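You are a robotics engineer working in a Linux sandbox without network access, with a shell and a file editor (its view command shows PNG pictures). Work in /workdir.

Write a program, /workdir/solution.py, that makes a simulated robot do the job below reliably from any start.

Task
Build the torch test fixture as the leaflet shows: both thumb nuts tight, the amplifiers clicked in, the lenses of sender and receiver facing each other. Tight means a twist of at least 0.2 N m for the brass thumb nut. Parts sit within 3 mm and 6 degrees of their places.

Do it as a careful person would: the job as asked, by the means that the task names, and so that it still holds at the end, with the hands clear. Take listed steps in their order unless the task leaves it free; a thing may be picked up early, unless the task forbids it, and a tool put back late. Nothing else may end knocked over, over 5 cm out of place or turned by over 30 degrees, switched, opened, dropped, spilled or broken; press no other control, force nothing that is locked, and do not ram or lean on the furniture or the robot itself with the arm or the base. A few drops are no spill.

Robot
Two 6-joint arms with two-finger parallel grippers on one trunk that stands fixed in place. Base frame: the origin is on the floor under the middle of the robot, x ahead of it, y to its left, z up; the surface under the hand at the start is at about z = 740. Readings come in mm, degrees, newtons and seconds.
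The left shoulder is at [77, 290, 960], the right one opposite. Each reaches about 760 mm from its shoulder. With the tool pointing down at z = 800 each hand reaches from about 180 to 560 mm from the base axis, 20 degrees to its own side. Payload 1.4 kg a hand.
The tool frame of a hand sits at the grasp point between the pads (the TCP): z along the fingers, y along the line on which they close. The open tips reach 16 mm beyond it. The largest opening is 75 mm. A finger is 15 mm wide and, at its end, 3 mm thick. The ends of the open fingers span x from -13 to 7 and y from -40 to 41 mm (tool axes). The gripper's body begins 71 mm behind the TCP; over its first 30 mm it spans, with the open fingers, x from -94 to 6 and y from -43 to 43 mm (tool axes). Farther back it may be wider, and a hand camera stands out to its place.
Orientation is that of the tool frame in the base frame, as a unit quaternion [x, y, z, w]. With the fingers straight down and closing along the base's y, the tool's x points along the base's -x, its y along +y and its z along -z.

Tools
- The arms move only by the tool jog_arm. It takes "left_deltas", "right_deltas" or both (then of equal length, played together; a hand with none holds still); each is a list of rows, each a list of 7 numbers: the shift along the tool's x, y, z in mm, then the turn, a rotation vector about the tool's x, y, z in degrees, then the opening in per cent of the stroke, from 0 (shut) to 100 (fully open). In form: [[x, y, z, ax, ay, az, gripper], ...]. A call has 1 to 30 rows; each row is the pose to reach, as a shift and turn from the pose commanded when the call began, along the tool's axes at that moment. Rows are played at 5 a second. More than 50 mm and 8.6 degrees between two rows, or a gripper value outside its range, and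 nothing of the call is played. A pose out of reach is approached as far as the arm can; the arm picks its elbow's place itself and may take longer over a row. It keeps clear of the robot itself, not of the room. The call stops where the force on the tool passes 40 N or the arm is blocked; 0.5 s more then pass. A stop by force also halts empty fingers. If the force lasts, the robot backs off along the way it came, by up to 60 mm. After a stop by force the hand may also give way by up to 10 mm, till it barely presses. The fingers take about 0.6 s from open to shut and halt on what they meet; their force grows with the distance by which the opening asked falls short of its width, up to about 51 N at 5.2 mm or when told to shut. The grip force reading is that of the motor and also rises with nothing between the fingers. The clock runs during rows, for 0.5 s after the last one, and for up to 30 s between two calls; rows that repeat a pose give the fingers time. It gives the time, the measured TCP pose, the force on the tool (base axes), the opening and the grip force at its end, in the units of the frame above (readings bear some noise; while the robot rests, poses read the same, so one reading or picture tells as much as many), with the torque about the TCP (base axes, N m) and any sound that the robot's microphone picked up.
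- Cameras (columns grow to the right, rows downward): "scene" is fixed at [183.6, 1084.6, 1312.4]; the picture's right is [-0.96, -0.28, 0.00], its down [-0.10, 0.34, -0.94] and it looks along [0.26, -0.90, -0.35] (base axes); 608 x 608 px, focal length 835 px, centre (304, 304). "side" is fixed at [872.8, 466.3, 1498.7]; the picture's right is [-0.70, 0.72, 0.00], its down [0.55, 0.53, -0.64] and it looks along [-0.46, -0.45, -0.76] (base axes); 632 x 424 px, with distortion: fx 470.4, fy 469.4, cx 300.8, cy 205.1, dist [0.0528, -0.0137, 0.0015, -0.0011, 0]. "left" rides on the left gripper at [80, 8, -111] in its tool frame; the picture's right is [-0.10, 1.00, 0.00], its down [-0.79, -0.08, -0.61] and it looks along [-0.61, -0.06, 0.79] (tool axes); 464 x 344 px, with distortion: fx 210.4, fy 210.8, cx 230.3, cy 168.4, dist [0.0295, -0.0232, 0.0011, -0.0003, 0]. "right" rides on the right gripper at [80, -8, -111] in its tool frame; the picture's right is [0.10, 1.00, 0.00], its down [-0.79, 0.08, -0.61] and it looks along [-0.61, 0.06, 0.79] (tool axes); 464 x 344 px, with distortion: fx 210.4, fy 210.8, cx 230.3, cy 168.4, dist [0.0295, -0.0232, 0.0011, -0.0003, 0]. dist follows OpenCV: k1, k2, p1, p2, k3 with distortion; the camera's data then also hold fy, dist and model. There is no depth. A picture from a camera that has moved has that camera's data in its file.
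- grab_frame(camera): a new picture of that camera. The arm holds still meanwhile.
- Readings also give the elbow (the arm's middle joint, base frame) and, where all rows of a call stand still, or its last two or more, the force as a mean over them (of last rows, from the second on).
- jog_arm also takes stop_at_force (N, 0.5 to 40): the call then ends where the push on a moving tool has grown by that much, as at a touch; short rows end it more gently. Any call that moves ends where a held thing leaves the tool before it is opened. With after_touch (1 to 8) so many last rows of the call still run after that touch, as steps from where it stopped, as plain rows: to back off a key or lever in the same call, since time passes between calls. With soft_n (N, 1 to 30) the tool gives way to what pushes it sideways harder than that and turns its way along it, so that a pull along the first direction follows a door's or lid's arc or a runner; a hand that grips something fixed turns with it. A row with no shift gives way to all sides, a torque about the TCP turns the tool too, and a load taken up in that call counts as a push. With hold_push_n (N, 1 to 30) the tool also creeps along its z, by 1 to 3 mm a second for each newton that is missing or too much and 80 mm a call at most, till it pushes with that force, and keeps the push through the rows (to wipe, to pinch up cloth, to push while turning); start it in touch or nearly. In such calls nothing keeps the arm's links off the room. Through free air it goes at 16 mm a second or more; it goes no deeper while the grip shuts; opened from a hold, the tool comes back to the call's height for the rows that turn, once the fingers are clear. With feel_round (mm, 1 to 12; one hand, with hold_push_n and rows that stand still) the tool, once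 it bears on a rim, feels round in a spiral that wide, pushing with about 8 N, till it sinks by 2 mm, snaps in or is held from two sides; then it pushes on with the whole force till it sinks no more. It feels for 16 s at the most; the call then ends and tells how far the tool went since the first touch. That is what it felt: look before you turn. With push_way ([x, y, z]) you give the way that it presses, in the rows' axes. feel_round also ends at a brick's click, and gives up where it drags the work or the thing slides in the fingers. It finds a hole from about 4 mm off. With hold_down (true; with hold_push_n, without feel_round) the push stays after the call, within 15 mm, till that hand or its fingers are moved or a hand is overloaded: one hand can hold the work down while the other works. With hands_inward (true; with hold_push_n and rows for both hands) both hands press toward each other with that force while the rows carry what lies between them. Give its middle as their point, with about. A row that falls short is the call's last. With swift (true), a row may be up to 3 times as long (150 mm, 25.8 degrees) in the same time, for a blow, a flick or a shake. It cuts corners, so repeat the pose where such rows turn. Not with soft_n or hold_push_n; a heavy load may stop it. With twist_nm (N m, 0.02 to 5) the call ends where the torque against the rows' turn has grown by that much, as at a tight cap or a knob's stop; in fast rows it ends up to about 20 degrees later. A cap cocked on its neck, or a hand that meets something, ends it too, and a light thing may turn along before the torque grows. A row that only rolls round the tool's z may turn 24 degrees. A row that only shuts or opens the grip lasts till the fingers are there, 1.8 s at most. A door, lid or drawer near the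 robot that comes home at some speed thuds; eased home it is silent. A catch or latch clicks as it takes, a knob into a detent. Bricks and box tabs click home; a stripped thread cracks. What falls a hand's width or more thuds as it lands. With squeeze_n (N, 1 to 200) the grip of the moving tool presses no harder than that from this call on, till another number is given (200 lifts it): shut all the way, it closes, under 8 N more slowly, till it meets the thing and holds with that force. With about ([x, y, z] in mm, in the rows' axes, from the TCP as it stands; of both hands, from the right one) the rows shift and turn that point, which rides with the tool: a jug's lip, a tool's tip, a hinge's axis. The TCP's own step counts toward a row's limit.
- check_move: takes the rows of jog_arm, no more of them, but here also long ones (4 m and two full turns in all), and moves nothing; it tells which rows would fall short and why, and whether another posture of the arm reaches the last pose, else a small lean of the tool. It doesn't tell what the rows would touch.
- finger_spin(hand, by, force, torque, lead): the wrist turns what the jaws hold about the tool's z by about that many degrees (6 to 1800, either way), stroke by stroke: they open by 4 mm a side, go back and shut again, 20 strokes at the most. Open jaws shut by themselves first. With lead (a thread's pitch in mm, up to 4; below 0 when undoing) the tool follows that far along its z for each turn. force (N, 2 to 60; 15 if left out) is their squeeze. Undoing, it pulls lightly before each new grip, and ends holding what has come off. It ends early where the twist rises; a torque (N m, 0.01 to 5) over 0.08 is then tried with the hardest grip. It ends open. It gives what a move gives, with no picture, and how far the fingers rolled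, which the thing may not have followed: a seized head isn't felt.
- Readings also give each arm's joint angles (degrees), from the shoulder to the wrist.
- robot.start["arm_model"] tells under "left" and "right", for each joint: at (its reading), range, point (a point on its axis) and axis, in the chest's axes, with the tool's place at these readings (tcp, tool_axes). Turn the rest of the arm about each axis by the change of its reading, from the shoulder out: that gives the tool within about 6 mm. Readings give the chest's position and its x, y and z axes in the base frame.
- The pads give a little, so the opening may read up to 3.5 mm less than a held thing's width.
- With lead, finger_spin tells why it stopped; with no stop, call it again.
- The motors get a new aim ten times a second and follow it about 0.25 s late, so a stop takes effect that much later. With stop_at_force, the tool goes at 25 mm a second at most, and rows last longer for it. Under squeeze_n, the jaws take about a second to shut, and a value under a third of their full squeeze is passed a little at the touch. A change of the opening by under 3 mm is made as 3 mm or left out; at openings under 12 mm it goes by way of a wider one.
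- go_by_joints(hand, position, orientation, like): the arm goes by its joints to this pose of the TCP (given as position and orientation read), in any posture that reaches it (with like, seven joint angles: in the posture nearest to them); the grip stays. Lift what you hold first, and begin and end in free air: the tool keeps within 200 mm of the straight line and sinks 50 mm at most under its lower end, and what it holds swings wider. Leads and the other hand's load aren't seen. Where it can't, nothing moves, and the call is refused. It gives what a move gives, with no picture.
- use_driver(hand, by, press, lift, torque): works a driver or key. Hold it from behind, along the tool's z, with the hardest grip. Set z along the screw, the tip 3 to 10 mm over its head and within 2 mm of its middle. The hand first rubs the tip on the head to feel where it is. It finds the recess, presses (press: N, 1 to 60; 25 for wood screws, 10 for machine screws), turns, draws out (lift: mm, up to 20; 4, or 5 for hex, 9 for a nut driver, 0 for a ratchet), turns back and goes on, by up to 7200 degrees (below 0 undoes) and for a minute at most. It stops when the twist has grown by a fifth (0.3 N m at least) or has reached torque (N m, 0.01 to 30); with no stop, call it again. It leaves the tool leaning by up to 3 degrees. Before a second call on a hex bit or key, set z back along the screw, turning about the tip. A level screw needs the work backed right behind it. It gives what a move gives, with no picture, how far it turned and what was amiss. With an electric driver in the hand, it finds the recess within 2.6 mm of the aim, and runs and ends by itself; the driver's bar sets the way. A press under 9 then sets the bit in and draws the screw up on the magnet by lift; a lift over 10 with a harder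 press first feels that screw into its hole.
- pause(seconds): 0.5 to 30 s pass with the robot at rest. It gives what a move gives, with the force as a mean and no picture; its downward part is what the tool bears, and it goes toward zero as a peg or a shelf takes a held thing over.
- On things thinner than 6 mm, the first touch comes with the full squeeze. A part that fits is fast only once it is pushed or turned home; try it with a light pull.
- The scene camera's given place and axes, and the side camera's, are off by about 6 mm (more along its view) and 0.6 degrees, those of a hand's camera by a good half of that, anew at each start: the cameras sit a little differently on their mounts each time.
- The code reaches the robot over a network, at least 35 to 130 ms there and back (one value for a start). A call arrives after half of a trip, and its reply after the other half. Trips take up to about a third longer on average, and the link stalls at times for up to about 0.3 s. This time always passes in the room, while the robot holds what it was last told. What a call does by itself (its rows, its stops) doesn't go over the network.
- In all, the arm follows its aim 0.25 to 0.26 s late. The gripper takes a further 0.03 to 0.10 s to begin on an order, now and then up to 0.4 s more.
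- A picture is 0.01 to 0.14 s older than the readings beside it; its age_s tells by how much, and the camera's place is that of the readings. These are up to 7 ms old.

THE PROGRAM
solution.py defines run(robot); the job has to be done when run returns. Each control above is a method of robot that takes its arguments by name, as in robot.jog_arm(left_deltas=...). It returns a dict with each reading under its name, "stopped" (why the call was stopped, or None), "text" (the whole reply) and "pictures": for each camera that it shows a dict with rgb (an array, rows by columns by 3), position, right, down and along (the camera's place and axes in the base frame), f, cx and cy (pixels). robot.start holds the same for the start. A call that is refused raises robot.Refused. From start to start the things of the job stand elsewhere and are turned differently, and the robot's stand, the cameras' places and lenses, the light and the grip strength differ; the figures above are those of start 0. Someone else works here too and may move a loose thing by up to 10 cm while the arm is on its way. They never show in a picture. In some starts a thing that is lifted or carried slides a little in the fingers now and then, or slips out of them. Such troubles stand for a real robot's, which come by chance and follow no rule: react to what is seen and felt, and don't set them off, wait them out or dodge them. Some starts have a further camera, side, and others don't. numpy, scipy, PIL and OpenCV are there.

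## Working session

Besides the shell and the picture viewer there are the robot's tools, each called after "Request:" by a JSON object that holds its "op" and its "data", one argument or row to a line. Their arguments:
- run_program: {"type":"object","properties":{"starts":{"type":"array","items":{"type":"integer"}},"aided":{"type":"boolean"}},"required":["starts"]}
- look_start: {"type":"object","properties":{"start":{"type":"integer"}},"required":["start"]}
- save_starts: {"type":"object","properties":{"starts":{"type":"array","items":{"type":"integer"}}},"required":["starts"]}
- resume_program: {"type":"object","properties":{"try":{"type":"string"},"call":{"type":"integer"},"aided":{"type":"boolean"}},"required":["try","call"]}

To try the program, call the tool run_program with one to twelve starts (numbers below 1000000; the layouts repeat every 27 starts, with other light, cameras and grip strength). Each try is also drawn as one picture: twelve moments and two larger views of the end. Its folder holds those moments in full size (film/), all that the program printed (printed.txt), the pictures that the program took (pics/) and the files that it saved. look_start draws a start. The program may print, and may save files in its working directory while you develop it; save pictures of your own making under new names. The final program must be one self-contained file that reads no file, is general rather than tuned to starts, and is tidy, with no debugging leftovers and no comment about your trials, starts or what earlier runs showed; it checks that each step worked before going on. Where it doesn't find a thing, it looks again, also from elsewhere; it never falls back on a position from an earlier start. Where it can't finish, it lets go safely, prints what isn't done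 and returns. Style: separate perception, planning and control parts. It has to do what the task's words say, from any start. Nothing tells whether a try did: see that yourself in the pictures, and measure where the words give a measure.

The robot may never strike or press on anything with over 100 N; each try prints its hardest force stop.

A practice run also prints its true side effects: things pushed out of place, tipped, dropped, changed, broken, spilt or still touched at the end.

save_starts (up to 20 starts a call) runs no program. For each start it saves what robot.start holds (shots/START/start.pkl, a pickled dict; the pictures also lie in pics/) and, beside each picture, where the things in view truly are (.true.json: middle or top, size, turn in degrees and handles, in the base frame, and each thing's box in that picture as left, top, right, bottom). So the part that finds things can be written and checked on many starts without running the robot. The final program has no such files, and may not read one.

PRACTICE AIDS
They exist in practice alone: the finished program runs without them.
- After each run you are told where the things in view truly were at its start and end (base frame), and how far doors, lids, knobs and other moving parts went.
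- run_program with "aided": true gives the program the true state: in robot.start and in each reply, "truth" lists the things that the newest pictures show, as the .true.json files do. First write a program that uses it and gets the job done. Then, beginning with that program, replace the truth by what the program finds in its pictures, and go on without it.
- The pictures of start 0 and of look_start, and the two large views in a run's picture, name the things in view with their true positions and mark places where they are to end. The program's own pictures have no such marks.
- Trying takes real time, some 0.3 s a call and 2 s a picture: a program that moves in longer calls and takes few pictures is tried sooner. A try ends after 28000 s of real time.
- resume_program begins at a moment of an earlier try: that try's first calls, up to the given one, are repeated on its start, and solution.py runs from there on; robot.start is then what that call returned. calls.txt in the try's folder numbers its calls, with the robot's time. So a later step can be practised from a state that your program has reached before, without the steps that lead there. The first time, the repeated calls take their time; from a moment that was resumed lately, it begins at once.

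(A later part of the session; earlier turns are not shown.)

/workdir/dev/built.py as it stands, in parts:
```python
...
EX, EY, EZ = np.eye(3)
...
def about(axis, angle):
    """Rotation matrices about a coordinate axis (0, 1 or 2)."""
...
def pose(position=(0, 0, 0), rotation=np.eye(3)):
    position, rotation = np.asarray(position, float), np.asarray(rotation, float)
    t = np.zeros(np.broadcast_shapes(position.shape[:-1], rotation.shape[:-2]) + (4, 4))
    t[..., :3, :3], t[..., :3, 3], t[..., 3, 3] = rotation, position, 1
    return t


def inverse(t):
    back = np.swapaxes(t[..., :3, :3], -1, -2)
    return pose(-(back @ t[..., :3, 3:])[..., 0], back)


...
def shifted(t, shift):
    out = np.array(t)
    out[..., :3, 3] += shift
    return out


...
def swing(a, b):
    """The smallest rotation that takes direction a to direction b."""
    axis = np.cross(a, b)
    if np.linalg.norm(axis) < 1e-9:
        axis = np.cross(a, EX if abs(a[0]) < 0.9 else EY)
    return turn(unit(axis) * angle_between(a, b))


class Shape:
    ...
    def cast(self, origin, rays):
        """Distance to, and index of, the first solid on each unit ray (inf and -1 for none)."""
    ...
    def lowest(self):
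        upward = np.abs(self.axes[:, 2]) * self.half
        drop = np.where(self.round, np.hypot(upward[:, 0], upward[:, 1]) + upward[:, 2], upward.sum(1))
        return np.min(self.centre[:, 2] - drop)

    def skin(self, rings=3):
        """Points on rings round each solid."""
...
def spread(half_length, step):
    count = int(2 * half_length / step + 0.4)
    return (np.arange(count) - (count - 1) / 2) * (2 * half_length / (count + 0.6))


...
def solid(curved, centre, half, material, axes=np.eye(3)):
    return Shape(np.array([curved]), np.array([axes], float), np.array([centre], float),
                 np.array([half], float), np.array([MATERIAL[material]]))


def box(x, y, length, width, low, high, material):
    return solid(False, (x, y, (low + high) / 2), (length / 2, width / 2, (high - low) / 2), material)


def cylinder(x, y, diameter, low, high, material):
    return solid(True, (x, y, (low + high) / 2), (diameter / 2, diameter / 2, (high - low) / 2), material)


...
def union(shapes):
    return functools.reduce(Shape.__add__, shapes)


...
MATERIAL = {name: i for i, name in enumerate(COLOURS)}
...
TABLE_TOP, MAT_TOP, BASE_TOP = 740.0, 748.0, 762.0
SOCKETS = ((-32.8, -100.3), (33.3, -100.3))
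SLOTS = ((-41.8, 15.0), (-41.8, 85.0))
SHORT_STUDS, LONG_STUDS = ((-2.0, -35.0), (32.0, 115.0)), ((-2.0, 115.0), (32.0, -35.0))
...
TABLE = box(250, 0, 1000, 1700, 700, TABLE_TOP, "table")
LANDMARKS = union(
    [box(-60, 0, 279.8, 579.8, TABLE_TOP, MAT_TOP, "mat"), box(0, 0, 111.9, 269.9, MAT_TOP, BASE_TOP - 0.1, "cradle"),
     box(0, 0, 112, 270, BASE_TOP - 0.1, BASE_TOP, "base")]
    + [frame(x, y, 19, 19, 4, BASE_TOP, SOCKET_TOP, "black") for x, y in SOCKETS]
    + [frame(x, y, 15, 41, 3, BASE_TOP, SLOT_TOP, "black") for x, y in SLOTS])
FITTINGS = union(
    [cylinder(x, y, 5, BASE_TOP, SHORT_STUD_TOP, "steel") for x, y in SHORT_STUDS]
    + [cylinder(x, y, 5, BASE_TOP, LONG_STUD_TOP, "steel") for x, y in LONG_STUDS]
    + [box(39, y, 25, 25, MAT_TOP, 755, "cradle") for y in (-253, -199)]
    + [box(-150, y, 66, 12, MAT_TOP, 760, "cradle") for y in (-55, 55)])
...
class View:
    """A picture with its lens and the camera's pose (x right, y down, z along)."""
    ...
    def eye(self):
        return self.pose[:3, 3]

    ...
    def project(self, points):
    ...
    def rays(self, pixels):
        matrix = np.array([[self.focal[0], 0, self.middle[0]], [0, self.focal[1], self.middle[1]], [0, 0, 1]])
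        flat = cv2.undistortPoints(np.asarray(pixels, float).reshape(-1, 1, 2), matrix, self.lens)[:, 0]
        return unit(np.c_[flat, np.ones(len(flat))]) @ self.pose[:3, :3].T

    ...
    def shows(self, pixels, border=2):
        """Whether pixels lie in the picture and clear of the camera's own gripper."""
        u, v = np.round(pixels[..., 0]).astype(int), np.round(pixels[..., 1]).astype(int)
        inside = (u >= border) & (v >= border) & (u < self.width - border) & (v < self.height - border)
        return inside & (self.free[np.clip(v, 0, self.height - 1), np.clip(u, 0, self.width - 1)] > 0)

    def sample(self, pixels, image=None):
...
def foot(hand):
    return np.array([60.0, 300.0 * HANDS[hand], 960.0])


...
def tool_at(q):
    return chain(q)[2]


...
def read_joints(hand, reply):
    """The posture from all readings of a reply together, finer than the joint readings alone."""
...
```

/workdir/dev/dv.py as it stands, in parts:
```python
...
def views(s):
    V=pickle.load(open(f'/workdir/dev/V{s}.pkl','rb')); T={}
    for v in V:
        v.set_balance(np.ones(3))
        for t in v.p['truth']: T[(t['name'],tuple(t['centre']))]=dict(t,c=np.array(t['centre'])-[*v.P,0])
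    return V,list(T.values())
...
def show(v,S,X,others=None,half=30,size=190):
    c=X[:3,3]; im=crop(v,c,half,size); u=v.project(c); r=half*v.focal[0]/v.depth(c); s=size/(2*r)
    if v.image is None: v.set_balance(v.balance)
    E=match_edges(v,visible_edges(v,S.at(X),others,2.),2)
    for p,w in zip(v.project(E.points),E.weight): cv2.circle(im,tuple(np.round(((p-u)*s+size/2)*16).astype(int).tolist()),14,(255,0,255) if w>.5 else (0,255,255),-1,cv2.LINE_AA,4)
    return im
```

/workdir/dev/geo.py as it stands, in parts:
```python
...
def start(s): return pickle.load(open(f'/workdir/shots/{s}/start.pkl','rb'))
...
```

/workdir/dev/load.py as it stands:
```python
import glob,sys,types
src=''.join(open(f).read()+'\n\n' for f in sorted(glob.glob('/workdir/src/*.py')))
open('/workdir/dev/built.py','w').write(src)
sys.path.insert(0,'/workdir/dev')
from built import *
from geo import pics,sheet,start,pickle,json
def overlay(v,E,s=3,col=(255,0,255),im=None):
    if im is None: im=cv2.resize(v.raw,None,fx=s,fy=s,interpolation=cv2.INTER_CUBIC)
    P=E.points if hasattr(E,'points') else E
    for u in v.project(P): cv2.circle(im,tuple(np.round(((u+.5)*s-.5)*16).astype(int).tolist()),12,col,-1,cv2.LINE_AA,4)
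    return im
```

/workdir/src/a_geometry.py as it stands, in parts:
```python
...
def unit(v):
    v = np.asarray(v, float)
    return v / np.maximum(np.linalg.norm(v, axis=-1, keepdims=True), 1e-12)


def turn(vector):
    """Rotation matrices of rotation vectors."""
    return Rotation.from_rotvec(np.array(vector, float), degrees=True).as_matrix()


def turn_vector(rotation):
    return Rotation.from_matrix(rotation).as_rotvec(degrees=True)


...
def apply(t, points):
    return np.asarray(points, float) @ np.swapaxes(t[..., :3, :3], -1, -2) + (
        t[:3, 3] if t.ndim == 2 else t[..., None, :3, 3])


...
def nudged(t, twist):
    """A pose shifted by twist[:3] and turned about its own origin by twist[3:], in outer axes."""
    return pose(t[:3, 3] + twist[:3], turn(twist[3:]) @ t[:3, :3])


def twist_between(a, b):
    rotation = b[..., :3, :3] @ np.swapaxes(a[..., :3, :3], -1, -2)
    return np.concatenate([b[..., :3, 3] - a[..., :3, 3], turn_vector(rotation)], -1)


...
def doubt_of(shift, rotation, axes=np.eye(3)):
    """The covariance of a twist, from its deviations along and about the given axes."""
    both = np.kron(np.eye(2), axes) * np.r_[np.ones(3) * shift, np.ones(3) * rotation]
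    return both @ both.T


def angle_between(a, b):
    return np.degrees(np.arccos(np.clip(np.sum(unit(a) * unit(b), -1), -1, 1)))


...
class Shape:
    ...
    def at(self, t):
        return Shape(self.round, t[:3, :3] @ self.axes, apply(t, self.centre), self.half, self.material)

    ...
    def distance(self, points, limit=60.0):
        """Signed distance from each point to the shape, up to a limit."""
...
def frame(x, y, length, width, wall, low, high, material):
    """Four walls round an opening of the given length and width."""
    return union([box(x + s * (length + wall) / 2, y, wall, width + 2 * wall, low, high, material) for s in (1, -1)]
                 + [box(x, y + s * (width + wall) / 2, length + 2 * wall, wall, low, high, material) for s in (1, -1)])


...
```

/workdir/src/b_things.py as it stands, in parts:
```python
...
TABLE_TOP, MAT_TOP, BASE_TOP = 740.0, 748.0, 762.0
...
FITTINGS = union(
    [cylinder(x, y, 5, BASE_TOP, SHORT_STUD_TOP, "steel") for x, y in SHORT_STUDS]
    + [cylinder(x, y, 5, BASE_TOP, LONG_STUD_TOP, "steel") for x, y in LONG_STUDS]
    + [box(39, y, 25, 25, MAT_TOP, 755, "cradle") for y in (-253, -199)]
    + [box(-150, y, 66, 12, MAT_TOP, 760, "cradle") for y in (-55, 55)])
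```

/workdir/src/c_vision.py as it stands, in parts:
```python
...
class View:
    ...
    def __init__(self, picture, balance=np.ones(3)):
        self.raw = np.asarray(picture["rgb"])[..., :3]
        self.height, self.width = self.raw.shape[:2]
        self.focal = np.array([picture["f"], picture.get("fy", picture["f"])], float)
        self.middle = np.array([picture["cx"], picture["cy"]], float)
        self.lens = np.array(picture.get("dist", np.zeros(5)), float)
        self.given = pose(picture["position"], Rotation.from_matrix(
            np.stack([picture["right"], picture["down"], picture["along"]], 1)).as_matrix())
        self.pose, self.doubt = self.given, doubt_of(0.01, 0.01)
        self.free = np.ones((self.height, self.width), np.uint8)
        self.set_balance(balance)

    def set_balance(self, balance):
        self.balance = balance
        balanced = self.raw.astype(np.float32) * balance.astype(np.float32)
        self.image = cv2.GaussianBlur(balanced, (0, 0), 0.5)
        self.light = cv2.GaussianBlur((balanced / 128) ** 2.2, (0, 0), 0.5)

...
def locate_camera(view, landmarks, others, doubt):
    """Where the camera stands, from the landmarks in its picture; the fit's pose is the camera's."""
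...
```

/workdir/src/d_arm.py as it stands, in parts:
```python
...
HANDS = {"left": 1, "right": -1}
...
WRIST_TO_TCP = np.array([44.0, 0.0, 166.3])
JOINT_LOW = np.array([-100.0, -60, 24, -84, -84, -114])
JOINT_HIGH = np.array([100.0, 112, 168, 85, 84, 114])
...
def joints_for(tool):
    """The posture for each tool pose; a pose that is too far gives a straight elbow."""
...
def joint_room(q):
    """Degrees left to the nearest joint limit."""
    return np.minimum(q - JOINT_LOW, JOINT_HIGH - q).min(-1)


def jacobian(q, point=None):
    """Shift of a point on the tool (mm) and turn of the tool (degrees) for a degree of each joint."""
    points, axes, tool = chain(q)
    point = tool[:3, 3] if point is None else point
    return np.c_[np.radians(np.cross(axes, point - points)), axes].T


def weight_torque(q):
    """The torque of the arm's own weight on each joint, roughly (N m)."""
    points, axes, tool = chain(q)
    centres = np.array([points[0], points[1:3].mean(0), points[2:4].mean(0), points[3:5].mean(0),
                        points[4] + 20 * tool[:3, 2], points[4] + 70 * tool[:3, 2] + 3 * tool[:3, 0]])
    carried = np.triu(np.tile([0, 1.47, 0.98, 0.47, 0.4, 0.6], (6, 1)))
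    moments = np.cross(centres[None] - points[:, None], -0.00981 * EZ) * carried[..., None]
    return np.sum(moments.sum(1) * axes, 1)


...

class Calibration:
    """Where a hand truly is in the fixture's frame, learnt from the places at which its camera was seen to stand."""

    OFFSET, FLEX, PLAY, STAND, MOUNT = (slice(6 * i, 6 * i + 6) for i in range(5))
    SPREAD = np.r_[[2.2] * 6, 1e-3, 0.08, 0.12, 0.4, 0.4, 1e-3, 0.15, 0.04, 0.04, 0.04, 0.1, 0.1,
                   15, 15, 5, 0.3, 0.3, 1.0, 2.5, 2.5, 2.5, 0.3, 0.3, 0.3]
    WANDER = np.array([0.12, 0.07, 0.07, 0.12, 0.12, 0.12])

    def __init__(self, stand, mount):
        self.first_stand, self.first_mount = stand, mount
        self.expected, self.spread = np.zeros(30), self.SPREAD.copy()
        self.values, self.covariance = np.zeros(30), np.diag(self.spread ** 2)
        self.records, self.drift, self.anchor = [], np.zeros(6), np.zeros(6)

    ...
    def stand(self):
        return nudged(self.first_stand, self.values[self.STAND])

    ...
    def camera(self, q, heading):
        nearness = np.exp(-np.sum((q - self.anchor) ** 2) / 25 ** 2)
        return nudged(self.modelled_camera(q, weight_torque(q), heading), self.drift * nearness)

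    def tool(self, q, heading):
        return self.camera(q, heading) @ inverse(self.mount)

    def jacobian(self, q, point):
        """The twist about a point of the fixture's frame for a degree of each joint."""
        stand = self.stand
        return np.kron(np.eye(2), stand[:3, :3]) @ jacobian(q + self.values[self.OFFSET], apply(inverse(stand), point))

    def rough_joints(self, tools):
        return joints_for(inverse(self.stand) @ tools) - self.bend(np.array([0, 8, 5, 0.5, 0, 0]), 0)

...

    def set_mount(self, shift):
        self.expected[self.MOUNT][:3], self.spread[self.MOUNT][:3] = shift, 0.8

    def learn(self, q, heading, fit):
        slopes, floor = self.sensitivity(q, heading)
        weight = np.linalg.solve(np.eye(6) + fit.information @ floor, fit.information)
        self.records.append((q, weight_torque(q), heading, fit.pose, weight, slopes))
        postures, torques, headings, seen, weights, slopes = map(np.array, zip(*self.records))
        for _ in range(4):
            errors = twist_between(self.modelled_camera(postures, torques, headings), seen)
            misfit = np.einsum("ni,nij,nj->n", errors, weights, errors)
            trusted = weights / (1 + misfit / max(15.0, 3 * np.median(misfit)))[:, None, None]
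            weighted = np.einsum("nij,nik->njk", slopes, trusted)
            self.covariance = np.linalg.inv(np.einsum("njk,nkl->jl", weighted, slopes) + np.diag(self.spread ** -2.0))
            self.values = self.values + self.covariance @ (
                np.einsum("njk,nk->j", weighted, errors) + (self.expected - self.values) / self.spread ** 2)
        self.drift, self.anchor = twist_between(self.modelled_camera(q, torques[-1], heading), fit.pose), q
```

```bash
cd /workdir
python3 - <<'EOF'
s=open('src/b_things.py').read()
s=s.replace('cylinder(x, y, 5, BASE_TOP','cylinder(x, y, 6, BASE_TOP').replace('box(-150, y, 66, 12,','box(-150, y, 74, 10,')
s+='''
PLATE_TOP, PLATE_SEAT = 790.0, np.array([15.0, 40.0, 786.0])
PAD_DEPTHS = {2.0: 0.0, 7.0: 0.04, 10.0: 0.12, 12.5: 0.3}


def pinches(axes, width, centres, penalty=0.0, angles=range(0, 360, 5), depths=PAD_DEPTHS):
    """Rows of (tool pose, width, penalty) for closing along an axis of a part, with the fingers from all sides."""
    rows = []
    for axis, (centre, off_centre), angle, depth in itertools.product(axes, centres.items(), angles, depths):
        down = -EZ if abs(axis[2]) < 0.5 else EX
        rotation = np.c_[np.cross(axis, down), axis, down] @ about(1, angle)
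        rows.append((pose(centre - rotation @ (-1, 0, depth), rotation), width, penalty + off_centre + depths[depth]))
    return rows


def heights(*levels):
    """Points on a part's axis to pinch at, the first being the best."""
    return {(0, 0, z): 0.06 * i for i, z in enumerate(levels)}


def turns(count, end_for_end=False):
    """The poses that leave a part looking the same."""
    spun = pose(rotation=about(2, np.arange(count) * 360 / count))
    return np.concatenate([spun, spun @ pose(rotation=about(1, 180))]) if end_for_end else spun


class Kind:
    """A sort of part: its shape about its middle (z up as built in), its symmetries, rests and grasps."""

    def __init__(self, name, colour, shape, symmetries, downs, grasps):
        self.name, self.colour, self.shape, self.symmetries = name, colour, shape, symmetries
        self.rests = [swing(np.array(down, float), -EZ) for down in downs]
        self.grasps, self.widths, self.penalties = map(np.array, zip(*grasps))
        self.is_round = len(symmetries) >= 24
        self.bottom, self.skin = shape.lowest(), shape.skin()


def sensor(name, colour):
    lens = solid(True, (15.3, 0, 6.3), (5, 5, 3), "black", about(1, 90))
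    return Kind(name, colour, box(0, 0, 24.6, 24.6, -13, 13, colour) + lens, turns(1), (-EZ, EZ, -EX, EY, -EY),
                pinches((EY, -EY), 24.6, heights(2)) + pinches((EZ, -EZ), 26, heights(0), 0.2)
                + pinches((EX, -EX), 30.6, {(3, 0, 6): 0}, 0.4))


BUFFER = Kind("buffer", "red", cylinder(0, 0, 16, -10, 10, "red") + cylinder(0, 0, 7, -10.02, 10.02, "hole"),
              turns(24, True), (-EZ, EX), pinches([EY], 16, heights(2, 5, -1)))
PLATE = Kind("nest plate", "plate", union(
    [box(0, 0, 56, 176, -4, 4, "plate"), cylinder(0, 28, 34.6, 3, 4.02, "hole"), cylinder(0, -28, 28.6, 3, 4.02, "hole")]
    + [cylinder(x, y, 7.1, 3, 4.02, "hole") for x in (-17, 17) for y in (-75, 75)]), turns(1), [-EZ],
    pinches((EX, -EX), 56, {(0, y, 0): abs(y) / 100 for y in (0, 15, -15, 30, -30)}, 0, range(-45, 46, 5),
            {4.0: 0, 8.0: 0.05})
    + pinches((EY, -EY), 30, {(0, -1.5, 0): 0}, 1.0, range(-40, 41, 5), {9.0: 0}))
NUT = Kind("brass thumb nut", "brass", cylinder(0, 0, 26, -3, 9, "brass") + cylinder(0, 0, 16, -9, -3, "brass")
           + cylinder(0, 0, 6, -9.02, 9.02, "hole"), turns(24), (-EZ, EZ, EX), pinches([EY], 26, heights(3.5)))
AMPLIFIER = Kind("fibre amplifier", "yellow", box(0, 0, 14, 40, -13.5, 13.5, "yellow"), turns(2), (-EZ, EZ, EX),
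                 pinches([EY], 40, heights(4, 0)) + pinches([EX], 14, heights(5), 0.1))
NEST = Kind("head nest", "blue", cylinder(0, 0, 50, -3, 14, "blue") + cylinder(0, 0, 27.5, -14, -3, "blue"),
            turns(24), (-EZ, EZ, EX), pinches([EY], 50, heights(6)))
HOLDER = Kind("barrel holder", "white", cylinder(0, 0, 42, -24, 36, "white") + cylinder(0, 0, 33.4, -36, -24, "white")
              + cylinder(0, 0, 34, -24, 36.02, "bore"), turns(24), (-EZ, EZ, EX), pinches([EY], 42, heights(8, 22, -6)))
GAUGE = Kind("setting gauge", "green", cylinder(0, 0, 32.8, -46, 24, "steel") + cylinder(0, 0, 22.4, 24, 46, "green"),
             turns(24), (-EZ, EX),
             pinches([EY], 22.4, heights(37), 0.1, range(-65, 66, 5), {7.0: 0, 10.0: 0.1})
             + pinches([EY], 32.8, heights(-5, 12)))
POST = Kind("acrylic post", "glass", box(0, 0, 17.8, 17.8, -33, 33, "glass"), turns(4, True), (-EZ, EX),
            pinches([EY], 17.8, heights(10, 22, 0)))
SENDER, RECEIVER = sensor("beam sender", "orange"), sensor("beam receiver", "green")
STOCK = {BUFFER: 4, PLATE: 1, NUT: 2, AMPLIFIER: 2, NEST: 1, HOLDER: 1, GAUGE: 1, POST: 2, SENDER: 1, RECEIVER: 1}
'''
open('src/b_things.py','w').write(s)
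s=open('src/d_arm.py').read()
s=s.replace('''class Calibration:''','''def finger_balls():
    """Balls (x, y, z, radius) that fill a finger whose pad lies in y = 0."""
    levels, backs, thicknesses = np.array(
        [(16, -8, 3), (0, -12, 5), (-15, -17, 9), (-30, -26, 14), (-45, -42, 18), (-58, -65, 20)])[::-1].T
    balls = []
    for z in (14.5, 11, 7, 2, -4, -11, -20, -31, -44, -58):
        radius = np.interp(z, levels, thicknesses) / 2
        balls += [(x, radius, z, radius) for x in np.linspace(np.interp(z, levels, backs) + radius, 6 - radius, 4)]
    return np.array(balls)


FINGER = finger_balls()
PALM = np.array([(x, y, -73, 6) for x in (-88, 0) for y in (-38, -19, 0, 19, 38)]
                + [(x, y, -85, 17) for x in (-77, -44, -11) for y in (-27, 27)]
                + [(-44, 0, -112, 42), (-44, 0, -160, 42)], float)
CAMERA_ARM = np.array([(80, 8, -111, 18), (54, 6, -120, 9), (32, 4, -124, 9), (12, 2, -128, 9)], float)
RADII = np.r_[FINGER, FINGER, PALM, CAMERA_ARM][:, 3]
FINGERS = np.arange(len(RADII)) < 2 * len(FINGER)
PIECES = np.repeat(range(4), [len(FINGER), len(FINGER), len(PALM), len(CAMERA_ARM)])


def gripper_balls(hand, opening):
    """The centres, in the tool's frame, of the balls that stand for the gripper at each opening."""
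    centres = np.r_[FINGER, FINGER * (1, -1, 1, 1), PALM, CAMERA_ARM * (1, HANDS[hand], 1, 1)][:, :3]
    return centres + np.multiply.outer(np.asarray(opening) / 2, np.outer(np.array([1, -1, 0, 0])[PIECES], EY))


def drag(q):
    """The degrees by which each joint trails its aim through friction."""
    return np.array([0.35, 0.35, 0.5, 0.7, 0.85, 0.82]) + np.abs(weight_torque(q)) * (0, 0.11, 0.08, 0.5, 0, 0)


class Calibration:''')
s=s.replace('''        self.expected, self.spread = np.zeros(30), self.SPREAD.copy()
        self.values, self.covariance = np.zeros(30), np.diag(self.spread ** 2)
''','''        self.camera_in_tool = mount
        self.values, self.covariance = np.zeros(30), np.diag(self.SPREAD ** 2)
''')
s=s.replace("return self.camera(q, heading) @ inverse(self.mount)\n","return self.camera(q, heading) @ inverse(self.camera_in_tool)\n")
s=s.replace('''    def set_mount(self, shift):
        self.expected[self.MOUNT][:3], self.spread[self.MOUNT][:3] = shift, 0.8

''','')
s=s.replace("np.diag(self.spread ** -2.0)","np.diag(self.SPREAD ** -2.0)").replace("+ (self.expected - self.values) / self.spread ** 2)","- self.values / self.SPREAD ** 2)")
open('src/d_arm.py','w').write(s)
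EOF
cd dev; grep -l "percentile" *.py; python3 -c "
from load import *
for k in STOCK: print(k.name,len(k.grasps),len(k.symmetries))"
```

```text
cal1.py
fit2.py
buffer 864 48
nest plate 414 1
brass thumb nut 288 24
fibre amplifier 864 2
head nest 288 24
barrel holder 864 24
setting gauge 630 24
acrylic post 864 8
beam sender 1728 1
beam receiver 1728 1
```

```bash
cd /workdir && cat >> src/c_vision.py <<'EOF'


def silhouette(view, centres, radii, margin):
    """The pixels that the hull of some balls covers, grown by a margin in mm."""
    angle = np.radians(np.arange(0, 360, 45))
    ring = np.c_[np.cos(angle), np.sin(angle)] @ view.pose[:3, :2].T
    points = (centres[:, None] + ring * (radii + margin)[:, None, None]).reshape(-1, 3)
    pixels = view.project(points[view.depth(points) > 25])
    mask = np.zeros((view.height, view.width), np.uint8)
    if len(pixels) > 2:
        cv2.fillConvexPoly(mask, cv2.convexHull(np.round(pixels * 16).astype(np.int32)), 255, cv2.LINE_AA, 4)
    return mask


def mat_balance(view, scene):
    """The gains that make the mat a neutral grey in this camera, or None if too little of it shows."""
    pixels = np.mgrid[4:view.width:8, 4:view.height:8].reshape(2, -1).T.astype(float)
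    index = scene.cast(view.eye, view.rays(pixels))[1]
    on_mat = pixels[(index >= 0) & (scene.material[index] == MATERIAL["mat"]) & view.shows(pixels)]
    return 110 / np.median(view.sample(on_mat, view.raw), 0) if len(on_mat) > 60 else None


def find_mount(hand, views, mount, opening):
    """Where a hand's camera truly sits in the tool's frame, from the fingertips that all its pictures show."""
    view = copy.copy(views[0])
    view.pose = mount
    backdrop = np.percentile([v.raw.mean(2) for v in views], 70, axis=0).astype(np.float32)
    balls, slopes, shifts = gripper_balls(hand, opening), [], []
    for finger in (0, 1):
        tip = (PIECES == finger) & (balls[:, 2] > -25)
        apex = balls[tip][3]
        u, v = np.round(view.project(apex)).astype(int)
        template = 255 - silhouette(view, balls[tip], RADII[tip], 0.3)[v - 8:v + 20, u - 12:u + 12].astype(np.float32)
        match = cv2.matchTemplate(backdrop[v - 24:v + 36, u - 28:u + 28], template, cv2.TM_CCOEFF_NORMED)
        _, quality, _, best = cv2.minMaxLoc(cv2.resize(match, None, fx=8, fy=8, interpolation=cv2.INTER_CUBIC))
        if quality < 0.6:
            return None
        shifts.append((np.array(best) + 0.5) / 8 - 16.5)
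        slopes.append((view.project(apex - np.eye(3)) - view.project(apex)).T)
    return shifted(mount, np.linalg.lstsq(np.concatenate(slopes), np.concatenate(shifts), rcond=None)[0])
EOF
cd dev && cat > m1.py <<'EOF'
from load import *
import built
np.set_printoptions(precision=1,suppress=True,linewidth=200)
A=[]
for s in (1,6,7,11,12,19):
    st=start(s); V=pickle.load(open(f'V{s}.pkl','rb'))
    for h in HANDS:
        mount=inverse(shifted(tool_at(read_joints(h,st)),foot(h)))@View(st['pictures'][h]).given
        W=[v for v in V if v.p['cam']==h]
        r=[find_mount(h,W[i::3][:6],mount,75.) for i in range(3)]
        print(s,h,[None if m is None else (m-mount)[:3,3] for m in r]); A+=[(m-mount)[:3,3] for m in r if m is not None]
print(np.mean(A,0),np.std(A,0))
B=[]
for s in range(27):
    st=start(s)
    for h in HANDS:
        v=View(st['pictures'][h]); mount=inverse(shifted(tool_at(read_joints(h,st)),foot(h)))@v.given
        m=find_mount(h,[v],mount,75.)
        if m is not None: B.append((m-mount)[:3,3])
B=np.array(B); print(len(B),np.median(B,0),B.mean(0),B.std(0), (B@mount[:3,:3]).mean(0),(B@mount[:3,:3]).std(0))
EOF
export OMP_NUM_THREADS=1; python3 m1.py
```

```text
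1 left [array([ 2.9,  4.3, -0.1]), array([2.7, 4.4, 0.3]), array([ 3. ,  4.3, -0.3])]
1 right [array([1.8, 0.1, 1.3]), array([1.7, 0.2, 1.4]), array([1.8, 0.1, 1.3])]
6 left [array([3.2, 4.2, 3.3]), array([3.1, 4.1, 3.2]), array([3.1, 4.1, 3.3])]
6 right [array([-1.5, -2.8,  7.7]), array([-1.4, -2.8,  7.8]), array([-1.7, -2.8,  8.2])]
7 left [array([ 0.1, -1. ,  3. ]), array([ 0.6, -0.8,  2.4]), array([ 0.5, -0.9,  3. ])]
7 right [array([-3.6,  4.2,  4.8]), array([-3.5,  4.1,  4.7]), array([-3.7,  4.2,  4.9])]
11 left [array([0.2, 2.9, 2.6]), array([0.3, 2.8, 2.2]), array([0.2, 2.8, 2.4])]
11 right [array([ 2.3,  3.9, -3.9]), array([ 2.2,  3.9, -3.9]), array([ 2.2,  3.9, -3.9])]
12 left [array([-2.2, -4. ,  1.7]), array([-2. , -3.9,  2.1]), array([-2.2, -4. ,  1.9])]
12 right [array([-0.9,  3.9,  2.3]), array([-0.9,  3.9,  2.5]), array([-0.7,  4. ,  2.4])]
19 left [array([-1.7, -0.5,  2.3]), array([-1.6, -0.6,  2.2]), array([-1.6, -0.5,  2.4])]
19 right [array([2.6, 1.4, 2.5]), array([2.6, 1.4, 2.2]), array([2.3, 1.5, 2.9])]
[0.3 1.4 2.3] [2.1 2.8 2.6]
51 [0.  0.2 2.8] [0.1 0.5 1.3] [4.  2.8 7. ] [ 0.5 -0.8  1. ] [2.9 3.5 7.3]
```

```bash
cd /workdir && python3 - <<'EOF'
s=open('src/d_arm.py').read()
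a=s.index("    levels, backs, thicknesses"); b=s.index("FINGER = finger_balls()")
s=s[:a]+'''    profile = np.array([(-58, -65, 6, 20), (-45, -42, 6, 18), (-30, -26, 6, 14), (-15, -17, 6, 9), (0, -12, 6, 5.6),
                        (16, -8, 4, 3.8)]).T
    balls = []
    for z in (14.1, 11, 7, 2, -4, -11, -20, -31, -44, -58):
        back, front, thickness = (np.interp(z, profile[0], column) for column in profile[1:])
        radius = thickness / 2
        balls += [(x, radius, z, radius) for x in np.linspace(back + radius, front - radius, 4)]
    return np.array(balls)


'''+s[b:]
open('src/d_arm.py','w').write(s)
EOF
cd dev; sed -i 's/^B=np.array(B);/B=np.array(B); B=B[np.abs(B-np.median(B,0)).max(1)<9];/' m1.py; export OMP_NUM_THREADS=1; python3 m1.py | tail -2
```

```text
[-0.5  1.4  1.1] [2.2 2.8 2.6]
44 [-0.7  0.1  1.9] [-0.9  0.5  2.4] [3.  2.6 2.9] [ 0.4 -0.7  2.5] [2.7 2.4 3.4]
```

```bash
cd /workdir && git init -q 2>/dev/null; mv src/d_arm.py src/c_arm.py && mv src/c_vision.py src/d_vision.py && cat > src/e_eyes.py <<'EOF'
# ----------------------------------------------------------------------------
# Perception: the bench, the cameras and the parts on it
# ----------------------------------------------------------------------------
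@dataclass(eq=False)
class Part:
    """One loose part, where it was last seen, and the place it was built into, if any."""
    kind: Kind
    pose: np.ndarray
    doubt: np.ndarray
    seat: object = None

    @property
    def shape(self):
        return self.kind.shape.at(self.pose)

    @property
    def position(self):
        return self.pose[:3, 3]


class Bench:
    """All that is known to stand on the table."""

    def __init__(self):
        self.parts, self.obstacles = [], []

    def shape(self, *without):
        return union([TABLE, LANDMARKS, FITTINGS] + self.obstacles + [p.shape for p in self.parts if p not in without])


class Eyes:
    """Takes pictures, and finds from the fixture in them where each camera stands."""

    def __init__(self, robot, bench):
        self.robot, self.bench = robot, bench
        self.arms, self.balances, self.fixed = {}, {}, {}

    def find_fixture(self):
        """The fixture's pose in the base frame, from the scene camera; None if it is not seen."""
        view = View(self.robot.grab_frame(camera="scene")["pictures"]["scene"])
        doubt, best = doubt_of((22, 22, 8), (0.5, 0.5, 0.7)), None
        for x, y in itertools.product(range(360, 670, 50), range(-140, 170, 50)):
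            view.pose = shifted(view.given, (-x, -y, 0))
            fit = locate_camera(view, LANDMARKS, TABLE, doubt)
            best = fit if best is None or fit.share > best.share else best
        if best.share < 0.25:
            return None
        origin = apply(view.given @ inverse(best.pose), EZ * BASE_TOP)
        return pose((origin[0], origin[1], 0))

    def hide_arms(self, view):
        for arm in self.arms.values():
            centres = apply(arm.tool, gripper_balls(arm.hand, arm.opening))
            for piece in range(3 if view.camera == arm.hand else 4):
                view.free[silhouette(view, centres[PIECES == piece], RADII[PIECES == piece], 1.2) > 100] = 0
            if view.camera != arm.hand:
                joints = apply(arm.calibration.stand, chain(arm.q)[0])
                for k in range(4):
                    view.free[silhouette(view, joints[k:k + 2], np.array([48.0, 48.0]), 0) > 100] = 0

    def look(self, camera):
        """A new picture from a camera, located in the fixture's frame."""
        view = View(self.robot.grab_frame(camera=camera)["pictures"][camera], self.balances.get(camera, np.ones(3)))
        arm, view.camera = self.arms.get(camera), camera
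        if arm:
            view.pose, doubt = arm.calibration.camera(arm.q, arm.heading), arm.calibration.doubt(arm.q, arm.heading)
        else:
            view.pose, doubt = self.fixed[camera]
        self.hide_arms(view)
        others = union([TABLE, FITTINGS] + [part.shape for part in self.bench.parts])
        fit = locate_camera(view, LANDMARKS, others, doubt)
        view.located = fit.share > 0.3 and fit.seen > 25
        if view.located:
            view.pose, doubt = fit.pose, np.linalg.inv(np.linalg.inv(doubt) + fit.information)
            if arm:
                arm.calibration.learn(arm.q, arm.heading, fit)
            else:
                self.fixed[camera] = view.pose, doubt + doubt_of(0.3, 0.02)
            if camera not in self.balances:
                self.balance(view)
        view.doubt = doubt
        return view

    def balance(self, view):
        gains = mat_balance(view, self.bench.shape())
        if gains is not None:
            self.balances[view.camera] = gains
            view.set_balance(gains)
EOF
cat > src/f_plan.py <<'EOF'
# ----------------------------------------------------------------------------
# Planning: grasps, regrasps and ways through the air
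# ----------------------------------------------------------------------------
FINGER_ROOM, HOVER, MOVE_COST = 12.0, 30.0, 1.5
LOWEST_BALLS = [0, 3, 40, 43, 80, 84, 85, 89, 98]


def ball_gaps(hand, tools, openings, scene):
    """The room between the scene and each ball of the gripper, at each pose."""
    return scene.distance(apply(tools, gripper_balls(hand, openings)), 54.0) - RADII


def posture_costs(arm, tools):
    """How awkward each tool pose is for an arm: inf where it is out of reach."""
    q = arm.calibration.rough_joints(tools)
    room = np.minimum(joint_room(q), joint_room(arm.calibration.rough_joints(shifted(tools, HOVER * EZ))) + 2)
    tilt = np.degrees(np.arccos(np.clip(-tools[..., 2, 2], -1, 1)))
    cost = 0.5 * (tilt / 45) ** 2 + 0.6 * np.clip(1 - room / 16, 0, 1) ** 2 + 0.1 * (q[..., 5] / 100) ** 2
    return np.where(room > 2.5, cost, np.inf)


@dataclass(eq=False)
class Spot:
    """A pose of a part, with the cost of holding it there by each hand, symmetry and grasp."""
    pose: np.ndarray
    tools: np.ndarray
    costs: np.ndarray
    checked: bool = False

    def tool(self, hand, grasp):
        return self.tools[np.argmin(self.costs[hand, :, grasp]), grasp]


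class GraspPlanner:
    """Finds the cheapest chain of grasps that takes a part to a goal, by way of rests on the mat if need be."""

    def __init__(self, arms, kind, scene, grasps, widths, penalties):
        self.arms, self.kind, self.scene = arms, kind, scene
        self.grasps, self.openings, self.penalties = grasps, np.minimum(widths + FINGER_ROOM, 74), penalties
        self.floor = scene[np.isin(scene.material, (MATERIAL["table"], MATERIAL["mat"]))]
        self.things = scene[~np.isin(scene.material, (MATERIAL["table"], MATERIAL["mat"]))]

    def spot(self, place, floor=TABLE_TOP):
        """Rates all grasps at a pose by reach and by their height over a level floor."""
        tools = place @ self.kind.symmetries[:, None] @ self.grasps
        costs = np.full((len(self.arms),) + tools.shape[:2], np.inf)
        symmetry, grasp = np.nonzero(tools[..., 2, 2] < -0.42)
        balls = apply(tools[symmetry, grasp], gripper_balls("left", self.openings)[:, LOWEST_BALLS][grasp])
        clear = np.all(balls[..., 2] - RADII[LOWEST_BALLS] - floor > np.where(FINGERS[LOWEST_BALLS], 0, 3), 1)
        symmetry, grasp = symmetry[clear], grasp[clear]
        for cost, arm in zip(costs, self.arms):
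            cost[symmetry, grasp] = posture_costs(arm, tools[symmetry, grasp]) + self.penalties[grasp] / 2
        return Spot(place, tools, costs)

    def check(self, spot):
        """Adds what the things round a spot cost to its grasps."""
        for cost, arm in zip(spot.costs, self.arms):
            symmetry, grasp = np.nonzero(np.isfinite(cost))
            tools, openings = spot.tools[symmetry, grasp], self.openings[grasp]
            floor = ball_gaps(arm.hand, tools, openings, self.floor) - np.where(FINGERS, 0, 4)
            things = ball_gaps(arm.hand, tools, openings, self.things) - np.where(FINGERS, 0.5, 4)
            floor, things = floor.min(1, initial=50), things.min(1, initial=50)
            cost[symmetry, grasp] += np.where(np.minimum(floor, things) > 0, 0.3 * np.exp(-np.abs(floor) / 1.5)
                                              + 1.2 * np.exp(-np.abs(things) / 3), np.inf)
        spot.checked = True

    def rests(self):
        """Spots on clear stretches of the mat, for each way up and each heading of the part."""
        points = np.mgrid[-170:51:20, -260:261:20, MAT_TOP + 12:MAT_TOP + 13].reshape(3, -1).T
        room, spots = self.things.distance(points, 90.0), []
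        merit = np.where(room > np.linalg.norm(self.kind.skin[:, :2], axis=1).max() + 14, room, -np.inf)
        between = np.mean([arm.calibration.stand[:3, 3] for arm in self.arms], 0) + 340 * EX
        merit = merit - 0.15 * np.linalg.norm((points - between)[:, :2], axis=1)
        for _ in range(4):
            point = points[np.argmax(merit)]
            if not np.isfinite(merit.max()):
                break
            merit[np.linalg.norm(points - point, axis=1) < 85] = -np.inf
            for rest in self.kind.rests:
                upright = abs(rest[2, 2]) > 0.9
                height = MAT_TOP - self.kind.shape.at(pose(rotation=rest)).lowest()
                for yaw in [0] if upright and self.kind.is_round else range(0, 360, 20):
                    spot = self.spot(pose((*point[:2], height), about(2, yaw) @ rest), MAT_TOP)
                    spot.costs += 0.4 * (self.kind.is_round and not upright)
                    spots.append(spot)
        return spots

    def chain(self, first_costs, start, spots):
        """The cheapest way on to spots[0], as (cost, [(hand, grasp, spot)]), given the cost of each first grasp."""
        while True:
            costs = np.array([spot.costs.min(1).ravel() for spot in spots])
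            to_go, following = costs[0] + MOVE_COST, np.zeros(costs.shape[1], int)
            for _ in range(3):
                via = costs + (costs + to_go).min(1)[:, None] + MOVE_COST
                following, to_go = np.where(via.min(0) < to_go, via.argmin(0), following), np.minimum(to_go, via.min(0))
            here = first_costs if start is None else start.costs.min(1).ravel()
            total, moves = np.min(here + to_go), []
            if not np.isfinite(total):
                return total, []
            while not moves or moves[-1][2] is not spots[0]:
                held = np.argmin(here + to_go)
                moves.append((*divmod(held, len(self.grasps)), spots[following[held]]))
                here = costs[following[held]]
            unchecked = {spot for spot in [start] + [move[2] for move in moves] if spot and not spot.checked}
            if not unchecked:
                return total, moves
            for spot in unchecked:
                self.check(spot)

    def route(self, goal, start=None, first_costs=None):
        spots = [self.spot(goal)]
        cost, moves = self.chain(first_costs, start, spots)
        if cost > 2 * MOVE_COST + 1:
            cost, moves = self.chain(first_costs, start, spots + self.rests())
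        return cost, moves


def plan_pick(arms, bench, part, goal):
    """The cost of getting a part to its goal, with the arm, grasp, tool pose and grip width to begin with."""
    kind = part.kind
    planner = GraspPlanner(arms, kind, bench.shape(part), kind.grasps, kind.widths, kind.penalties)
    start = planner.spot(part.pose)
    cost, moves = planner.route(goal, start)
    if not moves:
        return cost, None
    hand, grasp, _ = moves[0]
    return cost, (arms[hand], start.tool(hand, grasp), kind.widths[grasp], moves)


def eased(start, end, step):
    """Postures from start to end, one a row, that speed up and slow down smoothly; step is the top speed in mm."""
    tools = tool_at(np.linspace(start, end, 5))
    twists = twist_between(tools[:-1], tools[1:])
    length = max(np.linalg.norm(twists[:, :3], axis=1).sum(), 5.5 * np.linalg.norm(twists[:, 3:], axis=1).sum())
    count = int(length / step) + 2
    speed = np.minimum(np.minimum(np.arange(count) + 0.5, count - np.arange(count) - 0.7), 1.5)
    return start + np.outer(np.cumsum(speed) / speed.sum(), end - start)


def way_room(arm, postures, scene):
    """The least room between the scene and the gripper, with what it holds, at each posture."""
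    tools = arm.calibration.tool(postures, 0)
    room = ball_gaps(arm.hand, tools, np.full(len(tools), arm.opening), scene).min(1)
    if arm.held:
        room = np.minimum(room, scene.distance(apply(tools @ arm.in_hand, arm.held.kind.skin)).min(1))
    return room


def plan_way(arm, goal, scene):
    """Corner postures for a way to a goal posture that keeps clear of the scene, or the clearest one there is."""
    ends, best = np.array([arm.q, goal]), (-np.inf, None)
    end_room = np.minimum(way_room(arm, ends, scene), 16) - 1
    for rise, pull in ((0, 0), (20, 0), (45, 0), (75, 0), (110, 0), (110, 60), (160, 40), (200, 110)):
        tools = tool_at(ends)
        tops = np.maximum(tools[:, 2, 3], tools[:, 2, 3].min() + rise) if rise else tools[:, 2, 3]
        tools = shifted(tools, np.outer(tops - tools[:, 2, 3], EZ) - pull * unit(tools[:, :3, 3] * (1, 1, 0)))
        corners = np.array([ends[0], *np.clip(joints_for(tools), JOINT_LOW + 2, JOINT_HIGH - 2), goal])
        postures = np.concatenate([eased(a, b, 9.0) for a, b in zip(corners, corners[1:])])
        points = tool_at(postures)[:, None, :3, 3] - tool_at(ends)[:, :3, 3]
        wanted = np.minimum(18, (end_room + 0.35 * np.linalg.norm(points[..., :2], axis=2)).min(1))
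        spare = np.min(way_room(arm, postures, scene) - wanted)
        if spare > best[0]:
            best = spare, corners[1:]
        if spare > 0:
            break
    return best[1]
EOF
cat > src/g_control.py <<'EOF'
# ----------------------------------------------------------------------------
# Control: moving a soft arm with sticky joints
# ----------------------------------------------------------------------------
ALL_JOINTS, LIGHT_JOINTS, WRIST_JOINTS = np.ones(6, bool), np.array([0, 1, 0, 1, 1, 1], bool), np.arange(6) > 2
ROW_TIME, JOINT_LAG = 0.2, np.array([0.04, 0.04, 0.04, 0.25, 0.25, 0.25])
SHAKE = np.array([1.9, 1.9, -1.7, -1.7, 1.45, 1.45, -1.25, -1.25, 1.1, 1.1, 0])


class Stopped(Exception):
    """A move was cut short by the robot."""


class Arm:
    """One arm: its readings, its motors' aim, and what its gripper holds."""

    def __init__(self, robot, hand, fixture):
        self.robot, self.hand = robot, hand
        self.q, self.heading = read_joints(hand, robot.start), np.zeros(6)
        self.aim, self.grip, self.held, self.in_hand = None, 75.0, None, None
        mount = inverse(shifted(tool_at(self.q), foot(hand))) @ View(robot.start["pictures"][hand]).given
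        self.calibration = Calibration(inverse(fixture) @ pose(foot(hand)), mount)
        self.read(robot.start)

    @property
    def tool(self):
        return self.calibration.tool(self.q, self.heading)

    def read(self, reply):
        q = read_joints(self.hand, reply)
        self.heading = np.where(np.abs(q - self.q) > 0.25, np.sign(q - self.q), self.heading)
        self.q, self.opening, self.reply = q, reply[self.hand + "_opening"], reply
        if self.held:
            self.held.pose = self.tool @ self.in_hand

    def take_aim(self):
        """Sets the motors' aim to a known posture, where the arm stands."""
        tool = shifted(tool_at(self.q), foot(self.hand))
        self.aim = self.q.copy()
        self.read(self.robot.go_by_joints(
            hand=self.hand, position=tool[:3, 3].tolist(), like=self.reply[self.hand + "_joint angles"],
            orientation=Rotation.from_matrix(tool[:3, :3]).as_quat().tolist()))

    def play(self, aims, grip=None, **options):
        """Plays one aim a row, with more rows where a step would be too long."""
        if self.aim is None:
            self.take_aim()
        aims = np.clip(np.r_[[self.aim], aims], JOINT_LOW - 0.5, JOINT_HIGH + 0.5)
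        tools = tool_at(aims)
        steps = twist_between(tools[:-1], tools[1:])
        cuts = 1 + np.maximum(np.linalg.norm(steps[:, :3], axis=1) // 47, np.linalg.norm(steps[:, 3:], axis=1) // 8.2)
        grips = np.repeat(np.broadcast_to(self.grip if grip is None else grip, len(steps)), cuts.astype(int))
        aims = np.concatenate([np.linspace(a, b, int(n) + 1)[1:] for a, b, n in zip(aims, aims[1:], cuts)])
        for chunk in np.array_split(np.arange(len(aims)), (len(aims) + 29) // 30):
            moves = inverse(tool_at(self.aim)) @ tool_at(aims[chunk])
            rows = np.c_[moves[:, :3, 3], turn_vector(moves[:, :3, :3]), np.clip(grips[chunk] / 0.75, 0, 100)]
            reply = self.robot.jog_arm(**{self.hand + "_deltas": rows.tolist()}, **options)
            self.aim, self.grip = aims[chunk[-1]], grips[chunk[-1]]
            self.read(reply)
            if reply["stopped"]:
                self.aim = None
                raise Stopped(reply["stopped"])

    def leading(self, way):
        """The aims that make the joints follow a way from where they stand, in spite of their friction."""
        steps = np.diff(np.r_[[self.q], way], axis=0)
        return way + np.clip(steps / 0.01, -1, 1) * np.array([drag(q) for q in way]) + steps * JOINT_LAG / ROW_TIME

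    def glide(self, corners, speed=32.0, grip=None):
        """Moves through corner postures; speed is in mm a row."""
        corners = np.r_[[self.q], corners]
        way = np.concatenate([eased(a, b, speed) for a, b in zip(corners, corners[1:]) if np.abs(b - a).max() > 0.01]
                             or [corners[-1:]])
        aims = self.leading(way)
        self.play(np.r_[aims, aims[-1:], way[-1:]], grip)

    def posture_for(self, target, point=np.zeros(3), free=ALL_JOINTS, weights=(1, 1, 1, 1, 1, 1), start=None):
        """The posture that brings the tool, above all a point of it, to a target by some of the joints."""
        q, weights = (self.q if start is None else start).copy(), np.array(weights, float)
        for _ in range(4):
            heading = np.where(np.abs(q - self.q) > 0.25, np.sign(q - self.q), self.heading)
            now = self.calibration.tool(q, heading) @ pose(point)
            slopes = self.calibration.jacobian(q, now[:3, 3])[:, free] * weights[:, None]
            q[free] += np.linalg.lstsq(slopes, twist_between(now, target @ pose(point)) * weights, rcond=None)[0]
        return q

    def error(self, target, point=np.zeros(3)):
        return twist_between(self.tool @ pose(point), target @ pose(point))

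    def trim(self, target, point=np.zeros(3), tolerance=0.6, tries=3):
        """Brings a point of the tool over its target by shaking the wrist's joints into place."""
        for _ in range(tries):
            if np.linalg.norm(self.error(target, point)[:2]) < tolerance:
                break
            q = self.posture_for(target, point, WRIST_JOINTS, (1, 1, 0.02, 0.05, 0.05, 0.3))
            self.play(q + np.outer(SHAKE, drag(q) * WRIST_JOINTS * np.where(q > self.q, 1, -1)))

    def set_grip(self, opening, **options):
        self.play([self.q, self.q], opening, **options)
EOF
python3 - <<'EOF'
s=open('src/c_arm.py').read()
s=s.replace('''def weight_torque(q):
    """The torque of the arm's own weight on each joint, roughly (N m)."""
    points, axes, tool = chain(q)
    centres = np.array([points[0], points[1:3].mean(0), points[2:4].mean(0), points[3:5].mean(0),
                        points[4] + 20 * tool[:3, 2], points[4] + 70 * tool[:3, 2] + 3 * tool[:3, 0]])
    carried = np.triu(np.tile([0, 1.47, 0.98, 0.47, 0.4, 0.6], (6, 1)))
    moments = np.cross(centres[None] - points[:, None], -0.00981 * EZ) * carried[..., None]
    return np.sum(moments.sum(1) * axes, 1)
''','''def weight_torque(q):
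    """The torque of the arm's own weight on each joint, roughly (N m)."""
    points, axes, tool = chain(q)
    centres = np.concatenate([(points[..., :4, :] + points[..., 1:5, :]) / 2,
                              apply(tool, np.array([(0, 0, 20), (3, 0, 70)]) - WRIST_TO_TCP)], -2)
    carried = np.triu(np.tile([0, 1.47, 0.98, 0.47, 0.4, 0.6], (6, 1)))
    levers = carried @ centres - carried.sum(1)[:, None] * points
    return np.sum(np.cross(levers, -0.00981 * EZ) * axes, -1)
''')
s=s.replace('''        nearness = np.exp(-np.sum((q - self.anchor) ** 2) / 25 ** 2)
''','''        nearness = np.exp(-np.sum((q - self.anchor) ** 2, -1, keepdims=True) / 25 ** 2)
''')
open('src/c_arm.py','w').write(s)
s=open('src/a_geometry.py').read()
s=s.replace("return pose(t[:3, 3] + twist[:3], turn(twist[3:]) @ t[:3, :3])","twist = np.asarray(twist, float)\n    return pose(t[..., :3, 3] + twist[..., :3], turn(twist[..., 3:]) @ t[..., :3, :3])")
open('src/a_geometry.py','w').write(s)
s=open('src/g_control.py').read()
s=s.replace("np.array([drag(q) for q in way])","drag(way)")
open('src/g_control.py','w').write(s)
s=open('src/d_vision.py').read()
s=s.replace("        self.pose, self.doubt = self.given, doubt_of(0.01, 0.01)\n","        self.pose, self.doubt, self.camera, self.located = self.given, doubt_of(0.01, 0.01), None, False\n")
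open('src/d_vision.py','w').write(s)
EOF
cd dev; cat > p1.py <<'EOF'
from load import *
import glob,time,types
KINDS={k.name:k for k in STOCK}
def truth(s):
    seen={}
    for f in sorted(glob.glob(f'/workdir/shots/{s}/pics/*.true.json')):
        for t in json.load(open(f))['things']: seen[(t['name'],tuple(t['centre']))]=t
    return list(seen.values())
def fake(s):
    T=truth(s); pl=[t for t in T if t['name']=='nest plate'][0]['centre']; F=pose((pl[0]+150,pl[1],0))
    rb=types.SimpleNamespace(start=start(s)); arms=[Arm(rb,h,F) for h in HANDS]; B=Bench(); rng=np.random.default_rng(s)
    for t in T:
        k=KINDS[t['name']]; c=np.array(t['centre'])-F[:3,3]
        if k is PLATE: R=np.eye(3)
        elif k is AMPLIFIER: R=about(2,t['yaw']-90)@about(1,t['tilt']*rng.choice([-1,1]))
        elif k in(SENDER,RECEIVER) and 80<t['tilt']<100: R=about(2,t['yaw'])@(about(0,90*rng.choice([-1,1])) if t['foot_top_z'][1]-t['foot_top_z'][0]<28 else about(1,-90))
        else: R=about(2,t['yaw'])@about(1,t['tilt'])
        p=Part(k,pose(c,R),doubt_of(1,1)); low=p.shape.lowest()
        if low<740: p.pose=shifted(p.pose,(0,0,740-low))
        p.t=t; B.parts.append(p)
    B.obstacles=[box(65-F[0,3],-F[1,3],200,880,700,855,'room'),solid(False,(150+115*.5+8,0,740+115*.87),(4,165,115),'room',about(1,30))]+[box(-60,s_*385,260,170,740,785,'room') for s_ in(1,-1)]
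    return arms,B,F
GO=[(BUFFER,(x,y,772),0) for x,y in SHORT_STUDS+LONG_STUDS]+[(PLATE,PLATE_SEAT,0)]+[(NUT,(x,y,799),0) for x,y in LONG_STUDS]+[(AMPLIFIER,(x,y,775.5),0) for x,y in SLOTS]+[(NEST,(15,12,793),0),(HOLDER,(15,68,814),0),(GAUGE,(15,68,836),0)]+[(POST,(x,y,795),0) for x,y in SOCKETS]+[(SENDER,(*SOCKETS[0],828),0),(RECEIVER,(*SOCKETS[1],828),180)]
def work(s):
    arms,B,F=fake(s); o=f'{s:2d} {F[0,3]:.0f},{F[1,3]:4.0f} '; t0=time.time()
    for k,c,yaw in GO:
        g=pose(c,about(2,yaw)); R=[(plan_pick(arms,B,p,g),p) for p in B.parts if p.kind is k and not p.seat]
        if not R: o+=' ?'; continue
        (cost,pl),p=min(R,key=lambda r:r[0][0])
        if pl is None: o+=f" [{k.name.split()[-1][:4]} FAIL T{p.t['tilt']} {p.position[:2].round()}]"
        else:
            h,gr,sp=pl[3][-1]; tl=angle_between(sp.tool(h,gr)[:3,2],-EZ); o+=f" {k.name.split()[-1][:2]}{len(pl[3]) if len(pl[3])>1 else ''}{'w' if k is PLATE and pl[2]<40 else ''}:{tl:.0f}"
        p.pose=g; p.seat=1
    return o+f' t={time.time()-t0:.0f}'
if __name__=='__main__':
    import multiprocessing as mp,sys
    print('\n'.join(mp.Pool(2).map(work,[int(a) for a in sys.argv[1:]] or range(27))))
EOF
export OMP_NUM_THREADS=1; timeout 550 python3 p1.py 0 1 2 3
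```

```text
 0 560, -40  bu:20 bu:25 bu:20 bu:25 plw:30 nu:20 nu:50 [ampl FAIL T80 [-146. -298.]] [ampl FAIL T94 [-188. -305.]] ne:30 ho:30 ga:40 po:10 [post FAIL T90 [-103. -337.]] se2:60 [rece FAIL T67 [  62. -317.]] t=25
 1 560, -90  bu:20 bu:30 bu:25 [buff FAIL T0 [-16. 303.]] pl:20 nu:25 nu2:20 am2:50 am2:55 ne:25 ho:35 ga:30 [post FAIL T90 [ 123. -204.]] [post FAIL T90 [ 129. -233.]] [send FAIL T27 [-205. -287.]] re2:20 t=23
 2 460, -90  bu:0 bu:10 bu:5 bu:0 pl:0 nu2:50 [nut FAIL T90 [-60. 300.]] am2:0 [ampl FAIL T73 [-213. -186.]] ne:0 ho:65 ga:15 po:0 po:5 se:5 [rece FAIL T20 [ -25. -303.]] t=39
 3 510, -40  bu:10 bu:15 bu:5 bu:30 pl:25 nu:10 nu:35 am2:55 am2:55 ne:20 ho:20 ga:25 po:0 po:15 se:5 re:15 t=26
```

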